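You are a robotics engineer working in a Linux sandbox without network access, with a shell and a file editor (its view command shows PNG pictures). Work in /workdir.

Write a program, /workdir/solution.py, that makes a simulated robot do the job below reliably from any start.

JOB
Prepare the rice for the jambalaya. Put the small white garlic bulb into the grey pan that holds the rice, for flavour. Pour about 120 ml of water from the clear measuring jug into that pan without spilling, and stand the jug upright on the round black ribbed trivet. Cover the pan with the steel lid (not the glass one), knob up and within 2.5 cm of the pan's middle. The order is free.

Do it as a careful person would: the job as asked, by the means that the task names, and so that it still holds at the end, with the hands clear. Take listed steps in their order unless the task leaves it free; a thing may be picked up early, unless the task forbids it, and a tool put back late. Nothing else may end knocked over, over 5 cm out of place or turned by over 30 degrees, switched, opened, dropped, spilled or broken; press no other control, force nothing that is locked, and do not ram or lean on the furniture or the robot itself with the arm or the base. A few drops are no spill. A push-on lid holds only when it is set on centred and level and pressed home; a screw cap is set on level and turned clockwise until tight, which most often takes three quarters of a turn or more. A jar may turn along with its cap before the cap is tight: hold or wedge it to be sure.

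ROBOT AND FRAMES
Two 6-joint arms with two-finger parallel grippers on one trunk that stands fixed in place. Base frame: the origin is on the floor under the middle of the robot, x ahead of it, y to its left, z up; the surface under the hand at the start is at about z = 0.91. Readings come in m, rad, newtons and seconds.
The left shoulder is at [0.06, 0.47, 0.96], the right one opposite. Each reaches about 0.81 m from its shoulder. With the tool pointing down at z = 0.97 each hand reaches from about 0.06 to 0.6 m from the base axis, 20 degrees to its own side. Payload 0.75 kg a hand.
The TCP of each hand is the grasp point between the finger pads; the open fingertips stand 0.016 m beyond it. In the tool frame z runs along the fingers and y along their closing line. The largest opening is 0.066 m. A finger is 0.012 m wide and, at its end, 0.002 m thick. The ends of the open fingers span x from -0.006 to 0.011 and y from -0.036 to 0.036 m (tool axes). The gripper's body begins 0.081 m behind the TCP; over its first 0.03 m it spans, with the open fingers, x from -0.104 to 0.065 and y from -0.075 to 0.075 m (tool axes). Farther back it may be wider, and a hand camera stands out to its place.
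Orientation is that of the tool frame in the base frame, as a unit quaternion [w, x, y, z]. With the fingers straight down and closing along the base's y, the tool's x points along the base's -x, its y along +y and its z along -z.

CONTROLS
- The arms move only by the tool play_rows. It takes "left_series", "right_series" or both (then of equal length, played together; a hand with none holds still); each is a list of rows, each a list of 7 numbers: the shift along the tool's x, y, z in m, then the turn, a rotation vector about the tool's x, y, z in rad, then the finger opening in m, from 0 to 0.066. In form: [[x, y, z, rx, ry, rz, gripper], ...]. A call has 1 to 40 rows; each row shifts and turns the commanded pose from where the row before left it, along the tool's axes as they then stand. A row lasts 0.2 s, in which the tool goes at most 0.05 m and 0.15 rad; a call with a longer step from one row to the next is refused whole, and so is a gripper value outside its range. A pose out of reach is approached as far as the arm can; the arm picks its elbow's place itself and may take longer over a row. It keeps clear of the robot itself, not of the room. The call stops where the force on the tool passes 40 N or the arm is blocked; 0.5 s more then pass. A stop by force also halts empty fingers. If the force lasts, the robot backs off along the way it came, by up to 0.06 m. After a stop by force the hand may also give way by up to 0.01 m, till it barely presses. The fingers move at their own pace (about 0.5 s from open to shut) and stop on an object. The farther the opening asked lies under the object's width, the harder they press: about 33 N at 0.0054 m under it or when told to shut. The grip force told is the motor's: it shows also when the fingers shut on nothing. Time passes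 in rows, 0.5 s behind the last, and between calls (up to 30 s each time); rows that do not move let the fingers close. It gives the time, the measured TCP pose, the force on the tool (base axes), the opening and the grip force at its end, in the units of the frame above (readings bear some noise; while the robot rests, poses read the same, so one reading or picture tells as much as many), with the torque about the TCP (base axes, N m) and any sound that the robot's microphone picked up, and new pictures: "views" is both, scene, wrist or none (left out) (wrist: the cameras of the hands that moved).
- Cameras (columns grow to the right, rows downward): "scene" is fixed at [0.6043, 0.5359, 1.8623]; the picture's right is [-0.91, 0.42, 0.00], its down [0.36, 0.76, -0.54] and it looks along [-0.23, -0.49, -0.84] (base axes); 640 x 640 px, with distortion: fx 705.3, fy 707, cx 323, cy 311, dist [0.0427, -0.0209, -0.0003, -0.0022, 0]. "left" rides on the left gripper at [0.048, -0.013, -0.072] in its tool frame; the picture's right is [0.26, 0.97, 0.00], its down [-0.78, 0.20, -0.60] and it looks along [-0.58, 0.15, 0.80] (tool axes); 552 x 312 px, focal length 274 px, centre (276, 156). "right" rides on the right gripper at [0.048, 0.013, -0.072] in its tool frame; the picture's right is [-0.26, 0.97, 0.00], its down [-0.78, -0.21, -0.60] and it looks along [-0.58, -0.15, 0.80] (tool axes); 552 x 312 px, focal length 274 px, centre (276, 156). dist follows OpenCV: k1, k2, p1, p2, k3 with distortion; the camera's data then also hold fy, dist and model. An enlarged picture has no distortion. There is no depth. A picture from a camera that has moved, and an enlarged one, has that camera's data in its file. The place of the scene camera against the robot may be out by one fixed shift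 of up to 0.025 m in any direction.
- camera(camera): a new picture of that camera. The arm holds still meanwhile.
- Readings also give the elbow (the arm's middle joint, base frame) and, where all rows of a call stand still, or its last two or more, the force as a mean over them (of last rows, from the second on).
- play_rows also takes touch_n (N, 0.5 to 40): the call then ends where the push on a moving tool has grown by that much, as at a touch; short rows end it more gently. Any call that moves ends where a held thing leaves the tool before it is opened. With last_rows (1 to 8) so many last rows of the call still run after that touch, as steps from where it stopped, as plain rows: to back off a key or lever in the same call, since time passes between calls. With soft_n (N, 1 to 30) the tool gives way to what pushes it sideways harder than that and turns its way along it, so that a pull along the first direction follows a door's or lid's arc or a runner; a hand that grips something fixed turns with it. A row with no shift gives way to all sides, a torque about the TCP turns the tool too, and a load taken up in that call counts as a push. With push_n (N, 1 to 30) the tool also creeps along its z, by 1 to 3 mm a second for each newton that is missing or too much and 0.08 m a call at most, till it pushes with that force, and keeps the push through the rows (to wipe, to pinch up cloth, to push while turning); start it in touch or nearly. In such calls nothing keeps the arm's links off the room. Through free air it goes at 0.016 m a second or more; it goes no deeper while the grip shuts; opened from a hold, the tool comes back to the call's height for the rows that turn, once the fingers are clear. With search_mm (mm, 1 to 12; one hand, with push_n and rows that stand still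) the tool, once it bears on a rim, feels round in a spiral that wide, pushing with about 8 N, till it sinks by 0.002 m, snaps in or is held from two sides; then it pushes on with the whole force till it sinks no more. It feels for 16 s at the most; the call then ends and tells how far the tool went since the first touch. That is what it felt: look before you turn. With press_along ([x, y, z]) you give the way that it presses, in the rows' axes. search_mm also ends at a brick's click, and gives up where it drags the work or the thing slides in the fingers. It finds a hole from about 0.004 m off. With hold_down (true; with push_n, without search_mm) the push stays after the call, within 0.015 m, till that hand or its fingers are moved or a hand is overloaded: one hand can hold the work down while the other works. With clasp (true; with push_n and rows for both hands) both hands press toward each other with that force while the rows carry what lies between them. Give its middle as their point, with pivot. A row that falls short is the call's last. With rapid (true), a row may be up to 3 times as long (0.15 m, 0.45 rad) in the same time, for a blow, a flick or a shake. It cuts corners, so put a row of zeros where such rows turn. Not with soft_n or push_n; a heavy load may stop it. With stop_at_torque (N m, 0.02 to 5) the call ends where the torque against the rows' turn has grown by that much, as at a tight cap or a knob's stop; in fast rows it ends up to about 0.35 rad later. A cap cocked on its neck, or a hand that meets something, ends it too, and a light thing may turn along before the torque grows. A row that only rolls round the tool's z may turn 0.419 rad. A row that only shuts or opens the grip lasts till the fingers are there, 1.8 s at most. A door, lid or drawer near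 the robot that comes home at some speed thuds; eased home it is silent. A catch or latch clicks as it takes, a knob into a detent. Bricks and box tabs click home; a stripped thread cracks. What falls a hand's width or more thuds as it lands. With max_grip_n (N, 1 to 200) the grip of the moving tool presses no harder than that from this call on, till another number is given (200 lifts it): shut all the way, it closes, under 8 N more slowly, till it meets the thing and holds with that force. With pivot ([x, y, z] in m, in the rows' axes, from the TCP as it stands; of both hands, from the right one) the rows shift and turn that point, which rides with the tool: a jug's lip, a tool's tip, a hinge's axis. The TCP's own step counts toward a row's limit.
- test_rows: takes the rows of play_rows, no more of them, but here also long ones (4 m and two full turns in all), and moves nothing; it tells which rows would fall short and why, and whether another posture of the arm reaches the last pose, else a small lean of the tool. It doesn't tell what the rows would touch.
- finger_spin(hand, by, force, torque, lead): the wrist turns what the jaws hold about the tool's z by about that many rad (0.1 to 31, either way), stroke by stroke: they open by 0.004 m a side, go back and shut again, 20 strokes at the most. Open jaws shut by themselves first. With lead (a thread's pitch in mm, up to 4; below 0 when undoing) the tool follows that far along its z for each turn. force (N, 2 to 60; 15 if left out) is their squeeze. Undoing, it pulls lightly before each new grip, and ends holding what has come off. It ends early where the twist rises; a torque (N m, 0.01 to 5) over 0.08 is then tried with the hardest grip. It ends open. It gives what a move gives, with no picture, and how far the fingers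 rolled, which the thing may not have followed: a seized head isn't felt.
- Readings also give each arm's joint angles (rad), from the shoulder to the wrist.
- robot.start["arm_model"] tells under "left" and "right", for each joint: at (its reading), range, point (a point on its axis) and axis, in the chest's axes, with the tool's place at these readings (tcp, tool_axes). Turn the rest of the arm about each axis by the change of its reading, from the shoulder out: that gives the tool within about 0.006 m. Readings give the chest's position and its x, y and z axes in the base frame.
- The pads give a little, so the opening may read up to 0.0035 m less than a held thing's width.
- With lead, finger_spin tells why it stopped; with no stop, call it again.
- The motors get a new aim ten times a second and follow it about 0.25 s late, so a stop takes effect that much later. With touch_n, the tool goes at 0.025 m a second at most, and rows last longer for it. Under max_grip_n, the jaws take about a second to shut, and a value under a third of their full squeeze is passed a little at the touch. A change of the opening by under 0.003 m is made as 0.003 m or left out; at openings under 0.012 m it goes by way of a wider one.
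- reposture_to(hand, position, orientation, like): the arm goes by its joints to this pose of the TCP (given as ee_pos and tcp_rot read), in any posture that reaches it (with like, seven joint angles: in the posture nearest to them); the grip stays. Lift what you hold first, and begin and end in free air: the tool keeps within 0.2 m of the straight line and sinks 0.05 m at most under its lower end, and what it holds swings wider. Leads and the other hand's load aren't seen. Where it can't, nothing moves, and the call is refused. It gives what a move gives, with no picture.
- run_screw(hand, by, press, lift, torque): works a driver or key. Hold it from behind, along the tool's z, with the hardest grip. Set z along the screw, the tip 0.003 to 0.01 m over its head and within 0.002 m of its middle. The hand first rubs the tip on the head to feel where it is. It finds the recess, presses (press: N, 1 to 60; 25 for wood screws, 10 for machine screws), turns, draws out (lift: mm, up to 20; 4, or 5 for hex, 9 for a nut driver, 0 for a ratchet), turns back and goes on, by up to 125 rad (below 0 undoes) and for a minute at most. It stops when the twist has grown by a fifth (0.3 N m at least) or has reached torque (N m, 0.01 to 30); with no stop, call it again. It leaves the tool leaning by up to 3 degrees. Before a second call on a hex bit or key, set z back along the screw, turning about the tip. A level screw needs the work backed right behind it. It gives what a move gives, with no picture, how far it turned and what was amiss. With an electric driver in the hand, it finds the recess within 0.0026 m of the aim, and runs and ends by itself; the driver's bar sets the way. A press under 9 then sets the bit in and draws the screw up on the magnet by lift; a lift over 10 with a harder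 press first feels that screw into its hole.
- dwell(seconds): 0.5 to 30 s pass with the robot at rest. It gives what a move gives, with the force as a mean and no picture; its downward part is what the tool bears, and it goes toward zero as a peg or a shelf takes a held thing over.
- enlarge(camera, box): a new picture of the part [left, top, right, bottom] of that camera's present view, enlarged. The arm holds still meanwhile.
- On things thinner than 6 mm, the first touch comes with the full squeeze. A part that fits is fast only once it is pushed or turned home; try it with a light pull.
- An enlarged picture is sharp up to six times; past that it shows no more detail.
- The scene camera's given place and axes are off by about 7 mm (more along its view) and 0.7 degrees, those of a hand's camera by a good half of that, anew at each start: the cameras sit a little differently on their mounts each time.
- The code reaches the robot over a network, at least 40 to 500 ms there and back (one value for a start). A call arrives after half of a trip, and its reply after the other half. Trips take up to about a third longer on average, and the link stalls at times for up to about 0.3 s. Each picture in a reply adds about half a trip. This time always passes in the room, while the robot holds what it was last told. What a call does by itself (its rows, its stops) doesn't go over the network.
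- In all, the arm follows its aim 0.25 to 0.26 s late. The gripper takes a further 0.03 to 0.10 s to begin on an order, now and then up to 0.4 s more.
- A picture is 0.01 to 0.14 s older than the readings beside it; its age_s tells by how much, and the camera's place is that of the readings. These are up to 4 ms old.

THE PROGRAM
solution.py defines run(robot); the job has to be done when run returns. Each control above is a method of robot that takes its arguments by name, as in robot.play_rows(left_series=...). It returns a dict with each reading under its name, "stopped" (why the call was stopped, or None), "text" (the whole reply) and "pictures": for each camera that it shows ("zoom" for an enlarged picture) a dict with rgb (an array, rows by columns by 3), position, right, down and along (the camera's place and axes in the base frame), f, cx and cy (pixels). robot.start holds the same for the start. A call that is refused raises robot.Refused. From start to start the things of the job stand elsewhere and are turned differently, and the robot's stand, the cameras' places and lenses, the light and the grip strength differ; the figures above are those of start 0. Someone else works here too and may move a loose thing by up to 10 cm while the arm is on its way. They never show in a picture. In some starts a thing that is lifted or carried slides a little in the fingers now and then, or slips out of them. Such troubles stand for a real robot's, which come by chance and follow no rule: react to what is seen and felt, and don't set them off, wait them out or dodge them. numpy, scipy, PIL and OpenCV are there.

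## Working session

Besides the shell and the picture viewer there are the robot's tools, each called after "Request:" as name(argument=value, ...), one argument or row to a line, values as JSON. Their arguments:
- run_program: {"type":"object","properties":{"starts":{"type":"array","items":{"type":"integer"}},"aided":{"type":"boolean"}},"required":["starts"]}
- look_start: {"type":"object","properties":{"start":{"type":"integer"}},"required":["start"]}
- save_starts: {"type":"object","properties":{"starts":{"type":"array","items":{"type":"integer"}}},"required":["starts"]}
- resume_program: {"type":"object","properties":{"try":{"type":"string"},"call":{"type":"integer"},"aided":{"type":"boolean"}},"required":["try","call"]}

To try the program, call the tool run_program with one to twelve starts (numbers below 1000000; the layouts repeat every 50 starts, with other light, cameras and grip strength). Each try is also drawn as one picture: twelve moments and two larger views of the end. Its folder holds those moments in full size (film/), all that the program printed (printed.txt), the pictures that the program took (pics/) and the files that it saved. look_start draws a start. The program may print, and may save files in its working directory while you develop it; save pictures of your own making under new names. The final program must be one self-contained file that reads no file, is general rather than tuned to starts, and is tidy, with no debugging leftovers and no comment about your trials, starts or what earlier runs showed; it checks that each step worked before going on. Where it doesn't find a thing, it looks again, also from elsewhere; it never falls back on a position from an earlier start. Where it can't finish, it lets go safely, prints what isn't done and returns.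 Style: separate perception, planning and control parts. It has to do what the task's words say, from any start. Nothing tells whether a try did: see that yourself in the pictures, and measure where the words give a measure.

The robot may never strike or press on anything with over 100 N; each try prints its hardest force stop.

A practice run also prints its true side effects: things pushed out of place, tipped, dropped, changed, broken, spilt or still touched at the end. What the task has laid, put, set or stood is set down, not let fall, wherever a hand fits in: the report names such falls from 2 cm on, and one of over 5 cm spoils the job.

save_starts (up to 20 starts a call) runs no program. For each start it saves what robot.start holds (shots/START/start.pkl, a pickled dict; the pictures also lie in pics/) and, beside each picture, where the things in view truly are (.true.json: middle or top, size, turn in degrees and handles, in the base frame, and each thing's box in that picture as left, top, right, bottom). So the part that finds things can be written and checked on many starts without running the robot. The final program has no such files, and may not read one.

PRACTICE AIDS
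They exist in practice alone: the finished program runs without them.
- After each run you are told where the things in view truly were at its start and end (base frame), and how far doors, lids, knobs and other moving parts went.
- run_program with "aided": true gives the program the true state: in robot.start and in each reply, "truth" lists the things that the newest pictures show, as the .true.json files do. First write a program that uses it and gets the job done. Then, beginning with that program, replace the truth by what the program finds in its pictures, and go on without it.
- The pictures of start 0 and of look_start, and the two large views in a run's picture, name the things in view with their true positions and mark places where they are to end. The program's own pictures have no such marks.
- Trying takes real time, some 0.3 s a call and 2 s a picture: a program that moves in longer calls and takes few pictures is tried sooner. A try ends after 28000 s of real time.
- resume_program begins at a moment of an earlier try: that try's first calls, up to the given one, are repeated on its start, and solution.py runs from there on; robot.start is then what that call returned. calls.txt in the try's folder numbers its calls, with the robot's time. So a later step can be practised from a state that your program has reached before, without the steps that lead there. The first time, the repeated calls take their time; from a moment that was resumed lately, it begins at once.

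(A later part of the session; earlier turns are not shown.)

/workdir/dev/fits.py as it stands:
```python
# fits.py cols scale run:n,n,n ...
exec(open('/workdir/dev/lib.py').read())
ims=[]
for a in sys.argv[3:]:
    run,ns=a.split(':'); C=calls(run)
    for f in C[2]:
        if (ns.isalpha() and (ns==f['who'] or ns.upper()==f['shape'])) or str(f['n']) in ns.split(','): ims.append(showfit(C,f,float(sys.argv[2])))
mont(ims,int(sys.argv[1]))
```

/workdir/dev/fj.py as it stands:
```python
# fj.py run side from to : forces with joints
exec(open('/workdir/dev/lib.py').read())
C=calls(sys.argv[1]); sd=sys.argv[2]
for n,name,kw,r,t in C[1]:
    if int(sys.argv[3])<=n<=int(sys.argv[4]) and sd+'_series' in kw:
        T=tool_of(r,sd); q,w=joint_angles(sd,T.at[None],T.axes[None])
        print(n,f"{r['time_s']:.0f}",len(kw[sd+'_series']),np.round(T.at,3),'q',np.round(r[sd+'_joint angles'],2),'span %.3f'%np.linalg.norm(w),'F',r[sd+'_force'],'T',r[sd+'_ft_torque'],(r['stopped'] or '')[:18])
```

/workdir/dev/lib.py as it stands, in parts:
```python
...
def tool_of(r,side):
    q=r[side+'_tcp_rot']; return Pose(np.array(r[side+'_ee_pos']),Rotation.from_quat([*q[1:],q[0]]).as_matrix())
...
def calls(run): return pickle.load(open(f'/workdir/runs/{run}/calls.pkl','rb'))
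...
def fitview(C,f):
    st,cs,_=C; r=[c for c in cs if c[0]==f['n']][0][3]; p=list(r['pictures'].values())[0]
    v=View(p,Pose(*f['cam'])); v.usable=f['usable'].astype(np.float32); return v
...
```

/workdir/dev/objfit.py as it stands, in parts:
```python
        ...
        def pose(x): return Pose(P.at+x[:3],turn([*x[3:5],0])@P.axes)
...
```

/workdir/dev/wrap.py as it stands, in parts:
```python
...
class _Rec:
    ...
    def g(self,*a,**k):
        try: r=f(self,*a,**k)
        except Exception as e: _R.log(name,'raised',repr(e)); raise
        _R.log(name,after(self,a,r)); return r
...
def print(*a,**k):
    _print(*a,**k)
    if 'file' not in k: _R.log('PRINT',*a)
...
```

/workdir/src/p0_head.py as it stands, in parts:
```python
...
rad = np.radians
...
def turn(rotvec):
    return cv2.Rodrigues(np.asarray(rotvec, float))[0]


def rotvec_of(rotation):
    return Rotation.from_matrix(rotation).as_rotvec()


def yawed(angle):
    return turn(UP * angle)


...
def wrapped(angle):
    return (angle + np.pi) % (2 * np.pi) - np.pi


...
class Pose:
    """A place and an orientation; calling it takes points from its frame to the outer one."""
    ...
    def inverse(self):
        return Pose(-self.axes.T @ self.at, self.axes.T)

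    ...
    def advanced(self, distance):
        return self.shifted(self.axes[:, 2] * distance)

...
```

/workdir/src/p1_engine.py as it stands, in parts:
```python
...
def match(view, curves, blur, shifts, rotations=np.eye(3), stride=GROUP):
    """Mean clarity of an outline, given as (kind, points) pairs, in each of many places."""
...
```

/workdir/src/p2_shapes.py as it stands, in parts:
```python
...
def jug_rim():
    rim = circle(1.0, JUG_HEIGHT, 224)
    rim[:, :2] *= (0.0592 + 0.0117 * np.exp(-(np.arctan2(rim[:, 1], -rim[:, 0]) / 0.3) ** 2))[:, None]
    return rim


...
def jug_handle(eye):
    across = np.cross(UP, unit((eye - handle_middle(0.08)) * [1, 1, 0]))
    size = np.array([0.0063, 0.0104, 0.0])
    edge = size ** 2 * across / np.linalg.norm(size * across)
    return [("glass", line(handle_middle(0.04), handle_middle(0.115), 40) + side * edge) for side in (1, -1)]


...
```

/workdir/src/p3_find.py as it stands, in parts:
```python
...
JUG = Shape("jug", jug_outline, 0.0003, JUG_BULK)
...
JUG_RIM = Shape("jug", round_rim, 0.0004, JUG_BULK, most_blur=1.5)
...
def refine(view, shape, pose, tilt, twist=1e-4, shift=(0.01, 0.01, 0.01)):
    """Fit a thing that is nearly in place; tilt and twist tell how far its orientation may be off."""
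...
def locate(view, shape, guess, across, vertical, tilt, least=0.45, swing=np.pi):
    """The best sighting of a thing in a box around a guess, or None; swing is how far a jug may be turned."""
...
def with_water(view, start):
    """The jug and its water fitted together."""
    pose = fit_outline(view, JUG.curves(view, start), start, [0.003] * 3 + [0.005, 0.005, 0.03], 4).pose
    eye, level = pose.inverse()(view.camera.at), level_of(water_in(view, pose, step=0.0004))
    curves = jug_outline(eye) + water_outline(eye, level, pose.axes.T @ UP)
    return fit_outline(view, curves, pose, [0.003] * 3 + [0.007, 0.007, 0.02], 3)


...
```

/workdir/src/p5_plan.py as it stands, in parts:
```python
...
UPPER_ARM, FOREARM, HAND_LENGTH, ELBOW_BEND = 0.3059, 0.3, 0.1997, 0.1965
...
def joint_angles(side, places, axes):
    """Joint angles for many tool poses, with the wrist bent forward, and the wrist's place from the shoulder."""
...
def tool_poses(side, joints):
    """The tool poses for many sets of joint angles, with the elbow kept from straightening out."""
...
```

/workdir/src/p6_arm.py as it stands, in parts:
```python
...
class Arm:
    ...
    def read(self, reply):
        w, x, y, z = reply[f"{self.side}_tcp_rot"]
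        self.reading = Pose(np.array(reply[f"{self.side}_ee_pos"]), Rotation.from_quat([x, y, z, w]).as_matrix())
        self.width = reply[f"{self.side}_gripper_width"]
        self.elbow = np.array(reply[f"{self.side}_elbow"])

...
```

```bash
cd /workdir && cat > dev/tau.py <<'EOF'
# tau.py runs... : joint torques from the reported wrench against leads
exec(open('/workdir/dev/lib.py').read())
def jac(side,q):
    T0=tool_poses(side,q[None])[0]; J=[]
    for i in range(6):
        d=q.copy(); d[i]+=1e-5; T=tool_poses(side,d[None])[0]
        J.append(np.r_[(T.at-T0.at),rotvec_of(T.axes@T0.axes.T)]/1e-5)
    return np.array(J).T
def table(run,sd):
    C=calls(run); cmd=tool_of(C[0],sd); out=[]; last=None
    for n,name,kw,r,t in C[1]:
        if sd+'_series' not in kw: continue
        for row in kw[sd+'_series']: cmd=cmd@Pose(np.array(row[:3]),turn(row[3:6]))
        T=tool_of(r,sd); stop='is now the measured' in r['text']
        if stop: cmd=T
        q=joint_angles(sd,T.at[None],T.axes[None])[0][0]; qc=joint_angles(sd,cmd.at[None],cmd.axes[None])[0][0]
        tau=jac(sd,q).T@np.r_[r[sd+'_force'],r[sd+'_ft_torque']]
        out.append(dict(n=n,q=q,lead=wrapped(qc-q),tau=tau,stop=stop,w=r[sd+'_gripper_width'],F=np.array(r[sd+'_force']),dq=q-(last if last is not None else q))); last=q
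    return out
if __name__=='__main__':
    for e in table(sys.argv[1],sys.argv[2]):
        if int(sys.argv[3])<=e['n']<=int(sys.argv[4]): print(e['n'],'S' if e['stop'] else ' ','%.3f'%e['w'],'q',e['q'].round(2),'dq',(e['dq']*1000).round().astype(int),'lead',(e['lead']*1000).round().astype(int),'tau',e['tau'].round(2),'|F| %.0f'%np.linalg.norm(e['F']))
EOF
python dev/tau.py 017_start15 right 0 110 | cut -c1-200;echo; python dev/tau.py 017_start0 right 55 82 | cut -c1-200
```

```text
2   0.066 q [-0.58 -0.44  1.58  0.01  1.99 -0.58] dq [0 0 0 0 0 0] lead [  5 -12  -8  -6   3   3] tau [ 0.44  1.81  2.34  0.43 -0.6   0.02] |F| 11
51   0.066 q [ 0.61 -0.25  1.6  -0.01  1.67  0.11] dq [1194  191   17  -26 -320  685] lead [ 1  7 -7  0 -6  1] tau [-0.29  0.84  4.57 -0.09  2.95 -0.03] |F| 14
53   0.066 q [ 0.96  0.01  1.45 -0.4   1.39  0.87] dq [ 348  254 -154 -388 -282  761] lead [ -4 -14  10   4 -15   0] tau [ 0.16 -1.88 -3.75 -0.62 -1.52 -0.02] |F| 12
54   0.066 q [ 0.97  0.02  1.46 -0.41  1.37  0.87] dq [  4  14  11  -3 -15   2] lead [-5  3 -1  5 -6 -2] tau [-0.43  0.13  2.48  0.2   1.56 -0.04] |F| 10
55   0.066 q [ 0.96  0.02  1.45 -0.4   1.38  0.87] dq [-5 -1 -6  1  9  0] lead [ -8 -19 -11  10   0   0] tau [ 0.37  2.42  2.61  0.63  0.55 -0.01] |F| 8
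57   0.043 q [ 1.06  0.01  1.98 -1.13  0.88  1.61] dq [  95  -16  534 -726 -501  738] lead [ -3   4   5  -1 -10   5] tau [-0.25 -2.37 -2.5  -0.9   0.29 -0.01] |F| 7
59   0.043 q [ 1.02  0.05  1.96 -1.14  0.84  1.61] dq [-38  43 -27 -13 -38   3] lead [ -5   4  -4 -15 -15  19] tau [-1.65 -0.43  3.56  1.02  2.44  0.06] |F| 14
60   0.031 q [ 0.97  0.11  1.94 -1.19  0.78  1.64] dq [-49  61 -22 -48 -63  31] lead [ -4   5  -6 -13 -11  18] tau [-1.43 -0.35  3.64  1.03  2.25  0.05] |F| 14
62   0.008 q [ 0.97  0.11  1.94 -1.2   0.78  1.66] dq [ -2   2   0 -11  -3  13] lead [-2  3 -6 -1 -8  5] tau [-1.1  -1.05  2.    0.48  1.59 -0.  ] |F| 10
63   0.007 q [ 0.97  0.06  1.85 -1.06  0.84  1.51] dq [   0  -52  -83  138   59 -145] lead [ -3 -42 -12  -6   0 -28] tau [ 0.13  5.98  4.76  1.75 -0.52  0.29] |F| 14
66   0.007 q [ 1.53  0.34  1.29 -0.72  0.66  0.79] dq [ 560  284 -569  341 -179 -726] lead [ -2 -44  -1  -9 -14 -17] tau [ 0.54  2.3  -2.29  0.27 -1.95  0.46] |F| 18
68   0.007 q [ 1.53  0.36  1.29 -0.73  0.68  0.78] dq [ 2 16  2 -3 24 -8] lead [ -3 -13 -17   9  -3 -44] tau [-1.31  1.97  4.19  0.89  1.97  0.33] |F| 14
69   0.007 q [ 1.53  0.36  1.28 -0.71  0.68  0.75] dq [  0   1 -11  13   0 -27] lead [ -4 -51 -13   3 -17 -32] tau [-0.28  6.29  5.57  1.3   1.91  0.34] |F| 12
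71   0.007 q [1.05 0.25 1.21 0.68 0.72 0.1 ] dq [-477 -111  -69 1396   37 -656] lead [ -8  -9 -18  19   3 -16] tau [ 3.2   3.32  7.3  -0.62  4.17  0.05] |F| 26
73   0.007 q [0.98 0.27 1.18 0.89 0.78 0.08] dq [-76  22 -24 203  62 -20] lead [ -7 -12 -10  24  -2 -13] tau [ 2.68  1.95  5.3  -0.8   3.2   0.01] |F| 21
74   0.007 q [0.96 0.28 1.17 0.92 0.79 0.08] dq [-14   5  -8  36  13   4] lead [ -5 -14  -5  18  -5  -5] tau [ 2.2   1.49  3.79 -0.61  2.53 -0.  ] |F| 14
75   0.007 q [ 1.53  0.35  1.28 -0.72  0.68  0.77] dq [  563    77   109 -1639  -117   689] lead [  0 -12  -2 -10  -3 -17] tau [-0.87 -0.75 -0.09  0.33 -0.08  0.39] |F| 3
77   0.007 q [1.04 0.26 1.21 0.74 0.73 0.1 ] dq [-487  -98  -77 1452   52 -665] lead [ -8 -12 -12  19   1 -11] tau [ 2.63  1.99  4.57 -0.37  2.79  0.01] |F| 17
79   0.007 q [0.95 0.28 1.16 0.95 0.82 0.09] dq [-94  24 -43 217  86 -18] lead [ -7 -10 -10  27  -3  -6] tau [ 3.19  2.17  6.11 -1.22  3.85 -0.13] |F| 25
80   0.007 q [0.94 0.29 1.16 0.98 0.82 0.09] dq [-11   5  -8  32   7   9] lead [ -8  -9 -11  24  -1  -2] tau [ 1.82  1.18  3.44 -0.74  2.59 -0.11] |F| 14
81   0.007 q [ 1.53  0.36  1.28 -0.72  0.68  0.77] dq [  595    71   126 -1704  -142   674] lead [ -1 -10  -1  -7  -3 -13] tau [-0.74 -1.2  -0.54  0.19 -0.19  0.33] |F| 3
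83   0.007 q [1.01 0.26 1.2  0.82 0.75 0.09] dq [-523  -95  -85 1539   70 -675] lead [ -5  -9 -10  17  -1 -13] tau [ 2.6   2.19  5.44 -0.72  3.18  0.01] |F| 21
85   0.007 q [0.95 0.28 1.16 0.96 0.82 0.1 ] dq [-63  22 -39 144  66   4] lead [ -7 -10  -6  23  -1 -12] tau [ 2.23  0.81  2.53 -0.43  1.71 -0.07] |F| 11
86   0.007 q [0.93 0.29 1.15 0.99 0.83 0.1 ] dq [-12   2  -3  24   8  -1] lead [ -7  -8 -10  24   3  -7] tau [ 2.38  1.7   5.24 -0.95  3.33  0.02] |F| 22
87   0.007 q [ 1.53  0.36  1.28 -0.72  0.69  0.76] dq [  596    74   124 -1703  -138   668] lead [  0 -13   4  -9  -5 -11] tau [-0.86 -0.8   0.12  0.29  0.16  0.36] |F| 4
90   0.007 q [ 0.3   0.29  1.51  1.    0.71 -1.38] dq [-1226   -73   228  1714    28 -2141] lead [ -4  -9   4   9  -5 -27] tau [ 0.01 -1.27 -0.71  0.36  0.45  0.19] |F| 3
92   0.007 q [ 0.33  0.28  1.52  0.96  0.69 -1.33] dq [ 31  -6  14 -37 -20  50] lead [  2 -53   4   1  -8 -14] tau [-3.07  4.68 -2.05  0.3  -2.93  0.27] |F| 23
95   0.007 q [ 0.34  0.3   1.57  1.04  0.65 -1.42] dq [  5  16  49  77 -41 -89] lead [ -1  -6   2  11  -3 -25] tau [-0.91 -1.21 -1.45  0.46 -0.14  0.22] |F| 5
96   0.007 q [ 0.34  0.32  1.6   1.12  0.63 -1.52] dq [  -4   23   36   77  -27 -100] lead [ -4  -6   7  11  -7 -21] tau [ 0.83 -1.89 -1.74  0.63  0.38  0.14] |F| 5
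97   0.007 q [ 0.34  0.32  1.61  1.15  0.61 -1.56] dq [  0   0  10  36 -14 -43] lead [-4  2  9  1 -3 -9] tau [-0.99 -4.52 -4.81  0.87 -0.83  0.01] |F| 12
98   0.007 q [ 0.34  0.32  1.61  1.15  0.61 -1.56] dq [ 0  0 -1 -1  1  0] lead [  0 -14   1   2  -4   0] tau [ 0.88  0.04  1.65 -0.39  0.64 -0.07] |F| 7
100   0.031 q [ 0.34  0.32  1.61  1.15  0.61 -1.56] dq [ 0  1 -1  5  1 -4] lead [  0 -15   2  -3  -6   4] tau [-0.12 -1.04 -2.11  0.41 -0.63 -0.03] |F| 6
101   0.031 q [ 0.34  0.32  1.61  1.16  0.61 -1.56] dq [ 0  0  1  1  0 -1] lead [  0 -14   2  -4  -6   5] tau [-0.42 -0.89 -1.74  0.27 -0.6  -0.08] |F| 5
102   0.031 q [ 0.26  0.18  1.73  1.13  0.7  -1.56] dq [ -81 -144  117  -30   86    0] lead [ -5 -39   8  -1   4  -1] tau [-1.64  2.25 -3.08  0.73 -2.75  0.12] |F| 18
103   0.031 q [-0.4  -0.42  1.58 -0.03  1.97 -0.43] dq [ -657  -597  -155 -1159  1273  1132] lead [  4   6  -6 -11   5  12] tau [ 0.22  0.2   2.76  0.32  0.83 -0.06] |F| 12

55   0.066 q [ 0.45 -0.72  2.08 -0.24  1.31  0.71] dq [ -61 -200  251 -218 -406  586] lead [  8 -11   6 -10  -6  10] tau [ 0.23 -0.32 -3.75 -0.31 -1.82 -0.02] |F| 12
57   0.043 q [ 0.71 -0.83  2.65 -1.05  0.81  1.49] dq [ 263 -106  565 -808 -498  788] lead [-1  7  3  5 -7 -8] tau [-0.99 -1.7  -2.35 -0.81  0.72  0.07] |F| 8
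59   0.043 q [ 0.6  -0.77  2.66 -1.09  0.68  1.51] dq [-107   62   10  -40 -130   19] lead [ -3  10   2   9  -5 -19] tau [ 0.08 -2.3  -2.79 -0.51  0.13  0.11] |F| 10
60   0.031 q [ 0.47 -0.66  2.66 -1.18  0.53  1.56] dq [-134  110    6  -94 -156   47] lead [ 4  6 -2 -6  5  7] tau [ 0.21 -0.39  1.1   0.3   0.41  0.01] |F| 7
61   0.031 q [ 0.47 -0.66  2.66 -1.2   0.54  1.59] dq [  2   0  -2 -20  10  28] lead [  5 -13 -12   7   4  -6] tau [ 0.57  1.83  2.51  0.73 -0.17  0.09] |F| 7
63   0.008 q [ 0.47 -0.66  2.66 -1.19  0.54  1.58] dq [-2 -2 -4  5  2 -9] lead [  7 -12  -8   1   2   3] tau [ 0.71  0.18 -0.65 -0.26 -0.42 -0.09] |F| 4
64   0.007 q [ 0.47 -0.73  2.54 -0.94  0.64  1.27] dq [   3  -74 -115  251   96 -310] lead [  4 -19 -21   1  -3  19] tau [-0.34  4.67  5.77  0.59  0.69 -0.43] |F| 17
67   0.006 q [ 0.26  0.37  1.32  0.68  0.46 -0.58] dq [ -214  1102 -1219  1621  -178 -1854] lead [  2 -13   3  20 -15  18] tau [ 0.1  -1.08 -1.37 -0.4  -0.38 -0.52] |F| 4
68   0.006 q [ 0.26  0.35  1.34  0.69  0.44 -0.61] dq [ -1 -19  11  17 -15 -30] lead [  3 -61   1  13 -14  30] tau [-1.7   5.67 -1.46 -0.63 -2.09 -0.53] |F| 26
70   0.006 q [ 0.26  0.54  1.05  0.85  0.4  -0.72] dq [   1  193 -284  157  -42 -103] lead [  1 -15 -12  29 -12  13] tau [ 3.23  1.6   5.19 -0.91  2.91 -0.54] |F| 25
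72 S 0.006 q [ 0.25  0.55  1.11  0.89  0.4  -0.81] dq [ -9   3  55  40   1 -91] lead [0 0 0 0 0 0] tau [ 1.43  2.45  5.58 -1.    2.47 -0.43] |F| 23
73 S 0.006 q [ 0.25  0.54  1.11  0.92  0.38 -0.79] dq [  1  -1   0  25 -19  16] lead [0 0 0 0 0 0] tau [ 0.25  1.09  1.58 -0.41  0.37 -0.26] |F| 6
74 S 0.006 q [ 0.25  0.54  1.11  0.9   0.4  -0.81] dq [ -1   0   4 -19  15 -18] lead [0 0 0 0 0 0] tau [-0.32  1.37  0.47 -0.34 -0.31 -0.25] |F| 3
75 S 0.006 q [ 0.25  0.54  1.11  0.92  0.38 -0.81] dq [  0  -1   3  19 -15  -3] lead [0 0 0 0 0 0] tau [-0.2   0.92  0.4  -0.35 -0.29 -0.29] |F| 2
76 S 0.006 q [ 0.25  0.54  1.12  0.91  0.4  -0.81] dq [-1 -1  6 -2 12  1] lead [0 0 0 0 0 0] tau [ 0.1   1.1   1.23 -0.4   0.15 -0.25] |F| 4
77 S 0.006 q [ 0.25  0.54  1.11  0.9   0.4  -0.8 ] dq [  0   0  -5 -11   1  15] lead [0 0 0 0 0 0] tau [ 0.61  0.69  1.44 -0.4   0.46 -0.27] |F| 6
79 S 0.006 q [ 0.26  0.52  1.    0.53  0.49 -0.39] dq [  13  -27 -109 -373   98  409] lead [0 0 0 0 0 0] tau [ 2.1   3.69  5.97 -0.88  3.22 -0.54] |F| 22
80 S 0.006 q [ 0.26  0.5   1.    0.55  0.49 -0.42] dq [ -4 -16  -3  18  -2 -28] lead [0 0 0 0 0 0] tau [ 2.12  3.15  5.6  -0.81  3.13 -0.49] |F| 22
81 S 0.006 q [ 0.26  0.49  1.    0.53  0.49 -0.39] dq [  7  -6   2 -16  -1  22] lead [0 0 0 0 0 0] tau [ 2.26  2.74  5.5  -0.79  3.17 -0.52] |F| 23
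82 S 0.006 q [ 0.26  0.5   1.01  0.55  0.48 -0.41] dq [ -2   2   6  14  -6 -17] lead [0 0 0 0 0 0] tau [ 2.72  3.47  5.98 -0.78  3.37 -0.52] |F| 23
```

```bash
cd /workdir && cat > dev/tau.py <<'EOF'
exec(open('/workdir/dev/lib.py').read())
def jac(side,q):
    T0=tool_poses(side,q[None])[0].advanced(-HAND_LENGTH); J=[]
    for i in range(3):
        d=q.copy(); d[i]+=1e-5; T=tool_poses(side,d[None])[0].advanced(-HAND_LENGTH)
        J.append((T.at-T0.at)/1e-5)
    return np.array(J).T
def table(run,sd):
    C=calls(run); cmd=tool_of(C[0],sd); out=[]; last=None
    for n,name,kw,r,t in C[1]:
        if sd+'_series' not in kw: continue
        for row in kw[sd+'_series']: cmd=cmd@Pose(np.array(row[:3]),turn(row[3:6]))
        T=tool_of(r,sd); stop='is now the measured' in r['text']
        if stop: cmd=T
        q=joint_angles(sd,T.at[None],T.axes[None])[0][0]; qc=joint_angles(sd,cmd.at[None],cmd.axes[None])[0][0]
        tau=jac(sd,q).T@np.array(r[sd+'_force'])
        out.append(dict(n=n,q=q,lead=wrapped(qc-q),tau=tau,stop=stop,w=r[sd+'_gripper_width'],F=np.array(r[sd+'_force']),dq=q-(last if last is not None else q))); last=q
    return out
if __name__=='__main__':
    for e in table(sys.argv[1],sys.argv[2]):
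        if int(sys.argv[3])<=e['n']<=int(sys.argv[4]): print(e['n'],'S' if e['stop'] else ' ','%.3f'%e['w'],'q',e['q'][:3].round(2),'dq',(e['dq'][:3]*1000).round().astype(int),'lead',(e['lead'][:3]*1000).round().astype(int),'tau',e['tau'].round(2),'|F| %.0f'%np.linalg.norm(e['F']))
EOF
python dev/tau.py 017_start15 right 50 103 | cut -c1-200;echo; python dev/tau.py 017_start0 right 63 82 | cut -c1-200; echo; python dev/tau.py 017_start27 right 52 74 | cut -c1-200
```

```text
51   0.066 q [ 0.61 -0.25  1.6 ] dq [1194  191   17] lead [ 1  7 -7] tau [-0.27 -2.12  1.62] |F| 14
53   0.066 q [0.96 0.01 1.45] dq [ 348  254 -154] lead [ -4 -14  10] tau [-0.26 -0.44 -2.31] |F| 12
54   0.066 q [0.97 0.02 1.46] dq [ 4 14 11] lead [-5  3 -1] tau [ 0.09 -1.33  1.02] |F| 10
55   0.066 q [0.96 0.02 1.45] dq [-5 -1 -6] lead [ -8 -19 -11] tau [0.41 1.86 2.05] |F| 8
57   0.043 q [1.06 0.01 1.98] dq [ 95 -16 534] lead [-3  4  5] tau [-0.09 -1.83 -1.97] |F| 7
59   0.043 q [1.02 0.05 1.96] dq [-38  43 -27] lead [-5  4 -4] tau [ 0.49 -2.2   1.8 ] |F| 14
60   0.031 q [0.97 0.11 1.94] dq [-49  61 -22] lead [-4  5 -6] tau [ 0.59 -2.08  1.91] |F| 14
62   0.008 q [0.97 0.11 1.94] dq [-2  2  0] lead [-2  3 -6] tau [ 0.28 -2.07  0.98] |F| 10
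63   0.007 q [0.97 0.06 1.85] dq [  0 -52 -83] lead [ -3 -42 -12] tau [-0.26  5.19  3.97] |F| 14
66   0.007 q [1.53 0.34 1.29] dq [ 560  284 -569] lead [ -2 -44  -1] tau [-0.44  4.03 -0.56] |F| 18
68   0.007 q [1.53 0.36 1.29] dq [ 2 16  2] lead [ -3 -13 -17] tau [-0.37  0.11  2.33] |F| 14
69   0.007 q [1.53 0.36 1.28] dq [  0   1 -11] lead [ -4 -51 -13] tau [0.25 4.16 3.44] |F| 12
71   0.007 q [1.05 0.25 1.21] dq [-477 -111  -69] lead [ -8  -9 -18] tau [ 1.27 -0.41  3.57] |F| 26
73   0.007 q [0.98 0.27 1.18] dq [-76  22 -24] lead [ -7 -12 -10] tau [ 0.83 -0.71  2.63] |F| 21
74   0.007 q [0.96 0.28 1.17] dq [-14   5  -8] lead [ -5 -14  -5] tau [ 0.63 -0.51  1.8 ] |F| 14
75   0.007 q [1.53 0.35 1.28] dq [563  77 109] lead [  0 -12  -2] tau [-0.74 -0.54  0.11] |F| 3
77   0.007 q [1.04 0.26 1.21] dq [-487  -98  -77] lead [ -8 -12 -12] tau [ 1.13 -0.37  2.21] |F| 17
79   0.007 q [0.95 0.28 1.16] dq [-94  24 -43] lead [ -7 -10 -10] tau [ 0.79 -0.85  3.09] |F| 25
80   0.007 q [0.94 0.29 1.16] dq [-11   5  -8] lead [ -8  -9 -11] tau [ 0.07 -0.7   1.56] |F| 14
81   0.007 q [1.53 0.36 1.28] dq [595  71 126] lead [ -1 -10  -1] tau [-0.64 -0.86 -0.2 ] |F| 3
83   0.007 q [1.01 0.26 1.2 ] dq [-523  -95  -85] lead [ -5  -9 -10] tau [ 0.91 -0.56  2.7 ] |F| 21
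85   0.007 q [0.95 0.28 1.16] dq [-63  22 -39] lead [ -7 -10  -6] tau [ 1.06 -0.42  1.31] |F| 11
86   0.007 q [0.93 0.29 1.15] dq [-12   2  -3] lead [ -7  -8 -10] tau [ 0.24 -0.9   2.65] |F| 22
87   0.007 q [1.53 0.36 1.28] dq [596  74 124] lead [  0 -13   4] tau [-0.58 -0.78  0.13] |F| 4
90   0.007 q [0.3  0.29 1.51] dq [-1226   -73   228] lead [-4 -9  4] tau [-0.35 -1.4  -0.85] |F| 3
92   0.007 q [0.33 0.28 1.52] dq [31 -6 14] lead [  2 -53   4] tau [-0.63  6.31 -0.43] |F| 23
95   0.007 q [0.34 0.3  1.57] dq [ 5 16 49] lead [-1 -6  2] tau [-0.77 -0.94 -1.18] |F| 5
96   0.007 q [0.34 0.32 1.6 ] dq [-4 23 36] lead [-4 -6  7] tau [ 0.47 -1.49 -1.34] |F| 5
97   0.007 q [0.34 0.32 1.61] dq [ 0  0 10] lead [-4  2  9] tau [-0.44 -3.07 -3.36] |F| 12
98   0.007 q [0.34 0.32 1.61] dq [ 0  0 -1] lead [  0 -14   1] tau [ 0.36 -0.61  0.99] |F| 7
100   0.031 q [0.34 0.32 1.61] dq [ 0  1 -1] lead [  0 -15   2] tau [ 0.32 -0.21 -1.28] |F| 6
101   0.031 q [0.34 0.32 1.61] dq [0 0 1] lead [  0 -14   2] tau [-0.01 -0.18 -1.02] |F| 5
102   0.031 q [0.26 0.18 1.73] dq [ -81 -144  117] lead [ -5 -39   8] tau [ 0.67  4.05 -1.28] |F| 18
103   0.031 q [-0.4  -0.42  1.58] dq [-657 -597 -155] lead [ 4  6 -6] tau [ 0.18 -0.63  1.93] |F| 12

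63   0.008 q [ 0.47 -0.66  2.66] dq [-2 -2 -4] lead [  7 -12  -8] tau [ 0.33  0.58 -0.26] |F| 4
64   0.007 q [ 0.47 -0.73  2.54] dq [   3  -74 -115] lead [  4 -19 -21] tau [-0.52  3.03  4.13] |F| 17
67   0.006 q [0.26 0.37 1.32] dq [ -214  1102 -1219] lead [  2 -13   3] tau [ 0.01 -0.56 -0.84] |F| 4
68   0.006 q [0.26 0.35 1.34] dq [ -1 -19  11] lead [  3 -61   1] tau [-0.38  7.22  0.09] |F| 26
70   0.006 q [0.26 0.54 1.05] dq [   1  193 -284] lead [  1 -15 -12] tau [ 1.51 -0.88  2.71] |F| 25
72 S 0.006 q [0.25 0.55 1.11] dq [-9  3 55] lead [0 0 0] tau [ 0.21 -0.06  3.07] |F| 23
73 S 0.006 q [0.25 0.54 1.11] dq [ 1 -1  0] lead [0 0 0] tau [0.13 0.59 1.08] |F| 6
74 S 0.006 q [0.25 0.54 1.11] dq [-1  0  4] lead [0 0 0] tau [-0.02  1.44  0.54] |F| 3
75 S 0.006 q [0.25 0.54 1.11] dq [ 0 -1  3] lead [0 0 0] tau [0.06 1.01 0.49] |F| 2
76 S 0.006 q [0.25 0.54 1.12] dq [-1 -1  6] lead [0 0 0] tau [0.13 0.76 0.89] |F| 4
77 S 0.006 q [0.25 0.54 1.11] dq [ 0  0 -5] lead [0 0 0] tau [0.37 0.2  0.96] |F| 6
79 S 0.006 q [0.26 0.52 1.  ] dq [  13  -27 -109] lead [0 0 0] tau [0.95 0.66 2.94] |F| 22
80 S 0.006 q [0.26 0.5  1.  ] dq [ -4 -16  -3] lead [0 0 0] tau [0.94 0.23 2.68] |F| 22
81 S 0.006 q [0.26 0.49 1.  ] dq [ 7 -6  2] lead [0 0 0] tau [ 1.04 -0.18  2.58] |F| 23
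82 S 0.006 q [0.26 0.5  1.01] dq [-2  2  6] lead [0 0 0] tau [1.34 0.4  2.91] |F| 23

52   0.066 q [1.03 0.54 0.93] dq [ 495  611 -484] lead [ -2 -35   5] tau [ 0.29  2.52 -1.03] |F| 21
54   0.043 q [1.02 0.63 1.32] dq [-11  93 386] lead [ 0 -2 11] tau [ 0.19 -1.95 -1.02] |F| 4
55   0.043 q [1.02 0.63 1.33] dq [-4 -3 12] lead [ -3 -44   3] tau [-0.2   4.22 -1.21] |F| 22
56   0.043 q [1.01 0.62 1.32] dq [ -4  -7 -10] lead [ -2 -45 -12] tau [0.47 4.17 2.16] |F| 8
58   0.043 q [0.98 0.63 1.33] dq [-37   7   7] lead [-1 -1  0] tau [ 0.55 -1.84 -1.75] |F| 6
59   0.031 q [0.93 0.65 1.31] dq [-49  15 -15] lead [-1 -1 -8] tau [ 0.47 -2.39  1.8 ] |F| 19
61   0.006 q [0.92 0.65 1.31] dq [-3  2 -4] lead [ 2 -3 -4] tau [-0.37 -2.72  1.65] |F| 19
62   0.005 q [0.92 0.59 1.25] dq [  1 -57 -57] lead [  1 -56 -17] tau [-0.48  7.67  4.11] |F| 15
65   0.005 q [1.19 0.7  0.89] dq [ 268  112 -357] lead [  0 -16  -4] tau [ 0.56 -0.18 -0.44] |F| 4
67   0.005 q [1.2  0.72 0.89] dq [ 8 13 -6] lead [  1 -19 -17] tau [-1.58 -3.94  0.15] |F| 22
69 S 0.005 q [1.09 0.71 0.78] dq [-113   -4 -110] lead [0 0 0] tau [-0.6   0.57  0.49] |F| 3
70 S 0.005 q [1.1  0.71 0.78] dq [8 0 4] lead [0 0 0] tau [0.08 0.54 0.54] |F| 3
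71 S 0.005 q [1.09 0.71 0.78] dq [-5  0 -8] lead [0 0 0] tau [-0.77  1.36  0.75] |F| 3
72 S 0.005 q [1.1  0.71 0.79] dq [ 6  0 13] lead [0 0 0] tau [-1.08  0.17  1.19] |F| 13
73 S 0.005 q [1.09 0.71 0.78] dq [ -5  -3 -11] lead [0 0 0] tau [-0.25  0.6  -0.07] |F| 4
74 S 0.005 q [1.1  0.71 0.78] dq [8 1 1] lead [0 0 0] tau [-1.12 -0.24  1.13] |F| 15
```

```bash
cd /workdir
python dev/fj.py 017_start0 left 31 48; python dev/fits.py 3 0.8 017_start0:62,65,69,71,94,42
```

```text
32 61 32 [ 0.523 -0.004  1.062] q [0.7  0.64 0.   0.82 0.4  0.94 2.63] span 0.576 F [-23.6, 20.1, -9.9] T [-0.18, -0.32, 0.13] 
34 65 6 [ 0.511 -0.012  1.069] q [0.73 0.67 0.   0.72 0.36 1.03 2.68] span 0.585 F [-14.8, 13.6, -5.3] T [0.01, 0.17, -0.09] 
36 68 6 [ 0.511 -0.013  1.039] q [0.74 0.71 0.   0.72 0.31 1.05 2.7 ] span 0.585 F [6.5, -5.2, 7.7] T [0.19, 0.38, -0.14] 
37 69 4 [ 0.511 -0.014  1.031] q [0.74 0.72 0.   0.72 0.3  1.06 2.7 ] span 0.585 F [-22.0, 20.6, -9.5] T [-0.31, -0.2, 0.15] 
39 73 12 [ 0.511 -0.014  0.965] q [0.76 0.96 0.   0.43 0.19 1.31 2.77] span 0.602 F [-21.4, 21.6, -6.9] T [-0.32, -0.15, 0.02] 
40 76 10 [ 0.512 -0.015  0.955] q [0.77 0.91 0.   0.56 0.19 1.21 2.76] span 0.596 F [26.2, -24.2, 8.5] T [0.69, 0.41, -0.1] 
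41 77 2 [ 0.512 -0.013  0.956] q [0.77 0.91 0.   0.56 0.18 1.21 2.76] span 0.596 F [-21.9, 20.1, -7.9] T [-0.27, -0.11, 0.04] 
43 79 1 [ 0.512 -0.013  0.956] q [0.77 0.91 0.   0.55 0.18 1.22 2.76] span 0.596 F [-14.3, 13.9, -5.1] T [-0.35, -0.19, 0.01] 
44 80 2 [ 0.512 -0.013  0.956] q [0.77 0.91 0.   0.55 0.18 1.22 2.76] span 0.596 F [-12.3, 12.3, -5.3] T [-0.28, -0.17, 0.04] 
45 82 18 [ 0.512 -0.014  0.974] q [0.76 0.87 0.   0.57 0.19 1.2  2.76] span 0.595 F [-0.4, 0.6, 1.4] T [-0.16, -0.09, 0.0] stopped in row 5 (
46 84 17 [ 0.51  -0.014  1.004] q [0.76 0.81 0.   0.61 0.22 1.16 2.75] span 0.593 F [4.3, -3.6, 4.6] T [-0.11, 0.04, -0.02] stopped in row 6 (
47 87 14 [ 0.51  -0.018  1.103] q [0.74 0.72 0.   0.53 0.32 1.14 2.74] span 0.598 F [-5.2, 4.4, -10.4] T [-0.18, -0.28, 0.08] 
48 94 30 [0.361 0.106 1.134] q [ 0.89  0.4   0.    0.76 -0.03  1.86  0.07] span 0.582 F [18.6, -21.7, 17.1] T [0.23, 0.36, 0.0] 
```

View /workdir/pics/a.png

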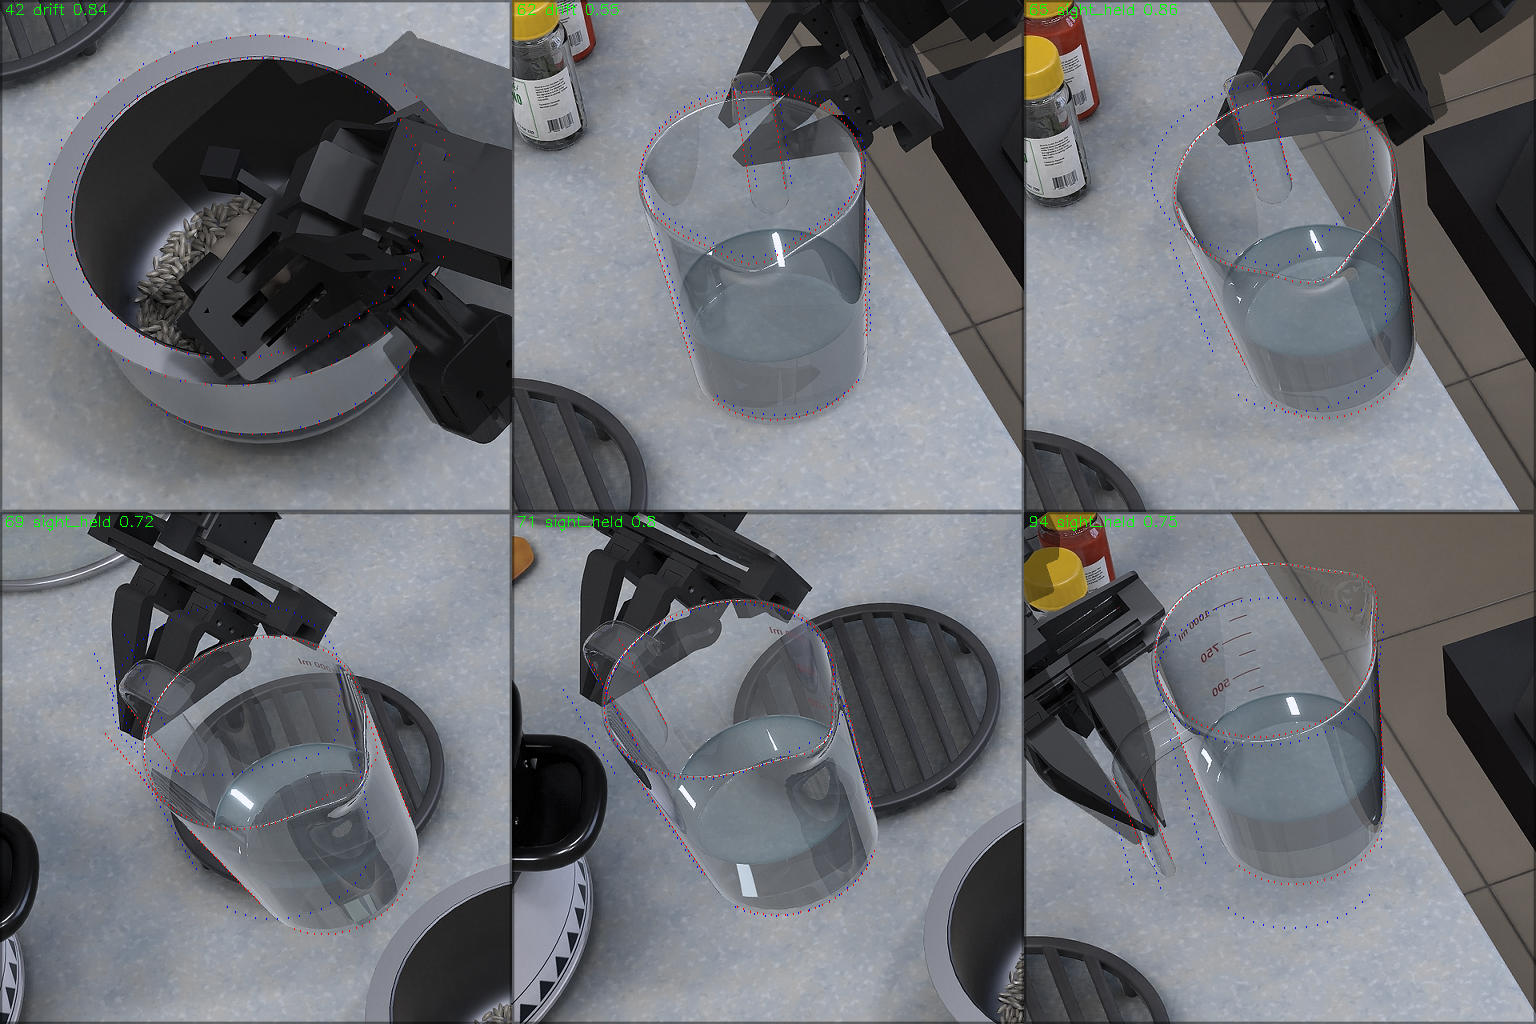

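```bash
cd /workdir && cat dev/jugtest.py; cat > dev/head.py <<'EOF'
exec(open('/workdir/dev/lib.py').read())
for run in sys.argv[1:]:
    C=calls(run)
    for f in C[2]:
        if f['who']=='sight_held' and f['shape']=='JUG':
            v=fitview(C,f); g=Pose(*f['guess']); a=f['args']; ty=rad(f['truth']['yaw'])
            rim=locate(v,JUG_RIM,g,a[0],a[1],a[2],0.2)
            if not rim: print(run,f['n'],'no rim'); continue
            body=rim.pose; angs=np.arange(-0.4,0.4,rad(2)); poses=[body@Pose(np.zeros(3),yawed(x)) for x in angs]
            sp=[match(v,[("glint",jug_rim()[92:132])],1.5,p.at[None],p.axes,stride=2)[0] for p in poses]
            hd=[match(v,jug_handle(p.inverse()(v.camera.at)),1.5,p.at[None],p.axes,stride=2)[0] for p in poses]
            e=np.degrees(wrapped(np.array([p.yaw for p in poses])-ty))
            print(run,f['n'],'guess err %.0f'%np.degrees(wrapped(g.yaw-ty)),'final err %.0f'%np.degrees(wrapped(Pose(*f['pose']).yaw-ty)),'spout best %.0f (%.2f)'%(e[np.argmax(sp)],max(sp)),'handle best %.0f (%.2f)'%(e[np.argmax(hd)],max(hd)))
            out=[]
            for k in (-14,-7,0,7,14):
                s=refine(v,JUG,poses[int(np.argmin(abs(e-k)))],0.01,0.04,[0.002]*3); s=with_water(v,s.pose); out.append('%.0f:%.2f'%(np.degrees(wrapped(s.pose.yaw-ty)),s.snugness))
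            print('    ',out)
EOF
python dev/head.py 017_start0 017_start27 017_start7 017_start15
```

```text
exec(open('/workdir/dev/lib.py').read())
_mm=lambda v:np.round(np.asarray(v)*1000).astype(int).tolist()
def cases(runs):
    for run in runs:
        C=calls(run); shift=None
        for f in C[2]:
            if f['shape']=='PAN' and f['who']=='confirm' and f['n']>20 and shift is None and f['truth']: shift=(f['pose'][0]-f['truth']['centre'])*[1,1,0]
            if f['shape']=='JUG' and f['who'] in('confirm','measure_load','add_water','read_jug') and f['truth'] and shift is not None and f['truth']['tilt']<20:
                g=Pose(*f['guess']); t=f['truth']
                if np.linalg.norm(g([0.013,0,0.0725])-t['centre']-shift)<0.05: yield run,f,fitview(C,f),g,np.array(t['centre'])+shift,t
def report(s,c,t): return 'none' if not s else f"{s.support:.2f}/{s.snugness:.2f} {_mm(s.pose([0.013,0,0.0725])-c)} t{np.degrees(s.pose.tilt)-t['tilt']:.1f} y{np.degrees(wrapped(s.pose.yaw-rad(t['yaw']))):.0f}"
017_start0 65 guess err -8 final err -0 spout best 1 (0.88) handle best 1 (0.66)
     ['-12:0.67', '-7:0.64', '-0:0.73', '6:0.64', '12:0.66']
017_start0 69 guess err -1 final err 14 spout best 2 (0.88) handle best 0 (0.60)
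     ['-14:0.55', '-5:0.51', '2:0.63', '6:0.59', '14:0.58']
017_start0 71 guess err 13 final err -0 spout best 0 (0.83) handle best 18 (0.79)
     ['-11:0.46', '-6:0.46', '0:0.52', '5:0.48', '13:0.46']
017_start0 94 guess err -2 final err -1 spout best 1 (0.50) handle best 3 (0.77)
     ['-14:0.37', '-7:0.36', '1:0.40', '6:0.38', '11:0.35']
017_start0 97 guess err -2 final err -0 spout best -0 (0.62) handle best -0 (0.92)
     ['-12:0.66', '-0:0.74', '-0:0.74', '4:0.69', '12:0.63']
017_start27 63 guess err 2 final err 0 spout best 1 (0.99) handle best -1 (0.50)
     ['-13:0.61', '-5:0.63', '0:0.72', '5:0.65', '17:0.65']
017_start27 66 guess err -1 final err -0 spout best 0 (0.98) handle best 4 (0.86)
     ['-14:0.63', '-8:0.66', '-0:0.72', '5:0.65', '16:0.63']
017_start27 68 guess err 0 final err 0 spout best 1 (0.98) handle best -7 (0.88)
     ['-13:0.63', '-7:0.65', '0:0.70', '6:0.65', '14:0.63']
017_start7 64 guess err 1 final err -1 spout best -2 (1.00) handle best 0 (0.81)
     ['-13:0.64', '-6:0.65', '-1:0.75', '6:0.66', '14:0.65']
017_start7 67 guess err -1 final err -1 spout best -2 (1.00) handle best 0 (0.81)
     ['-14:0.64', '-7:0.66', '-1:0.74', '-1:0.74', '15:0.65']
017_start7 69 guess err -1 final err -0 spout best -2 (0.99) handle best 0 (0.83)
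     ['-12:0.66', '-9:0.68', '-1:0.75', '6:0.67', '13:0.66']
017_start7 75 guess err -0 final err -0 spout best -1 (0.99) handle best 1 (0.85)
     ['-12:0.65', '-9:0.66', '-0:0.74', '0:0.74', '13:0.65']
017_start7 81 guess err -1 final err -0 spout best -1 (0.99) handle best 1 (0.85)
     ['-12:0.67', '-9:0.67', '-0:0.76', '7:0.67', '13:0.67']
017_start7 87 guess err -2 final err -1 spout best -1 (0.99) handle best -1 (0.82)
     ['-13:0.65', '-9:0.66', '-1:0.72', '5:0.65', '16:0.64']
017_start7 90 guess err -1 final err -2 spout best 6 (0.45) handle best -2 (0.88)
     ['-14:0.63', '-5:0.62', '-1:0.64', '7:0.60', '14:0.61']
017_start15 64 guess err -1 final err -0 spout best -0 (0.98) handle best -0 (0.74)
     ['-13:0.62', '-6:0.62', '-0:0.70', '9:0.60', '13:0.61']
017_start15 67 guess err -0 final err 1 spout best 1 (0.96) handle best 1 (0.91)
     ['-17:0.48', '-7:0.49', '1:0.56', '4:0.53', '11:0.54']
017_start15 70 guess err 2 final err 0 spout best 1 (0.98) handle best 3 (0.87)
     ['-12:0.46', '-7:0.45', '1:0.51', '7:0.49', '15:0.50']
017_start15 76 guess err 1 final err 0 spout best 0 (0.95) handle best 2 (0.86)
     ['-13:0.47', '-10:0.48', '0:0.52', '4:0.52', '14:0.48']
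017_start15 82 guess err 1 final err 3 spout best 0 (0.96) handle best 2 (0.87)
     ['-12:0.47', '-9:0.48', '0:0.54', '6:0.50', '15:0.50']
017_start15 88 guess err 1 final err -0 spout best -0 (0.97) handle best -0 (0.85)
     ['-13:0.49', '-8:0.50', '-0:0.57', '6:0.53', '14:0.49']
017_start15 91 guess err 3 final err -0 spout best -0 (0.92) handle best -16 (0.64)
     ['-13:0.52', '-4:0.55', '-0:0.60', '6:0.57', '14:0.54']
017_start15 93 guess err -1 final err -0 spout best -1 (0.89) handle best -15 (0.63)
     ['-14:0.58', '-4:0.62', '-0:0.68', '6:0.62', '14:0.60']
```

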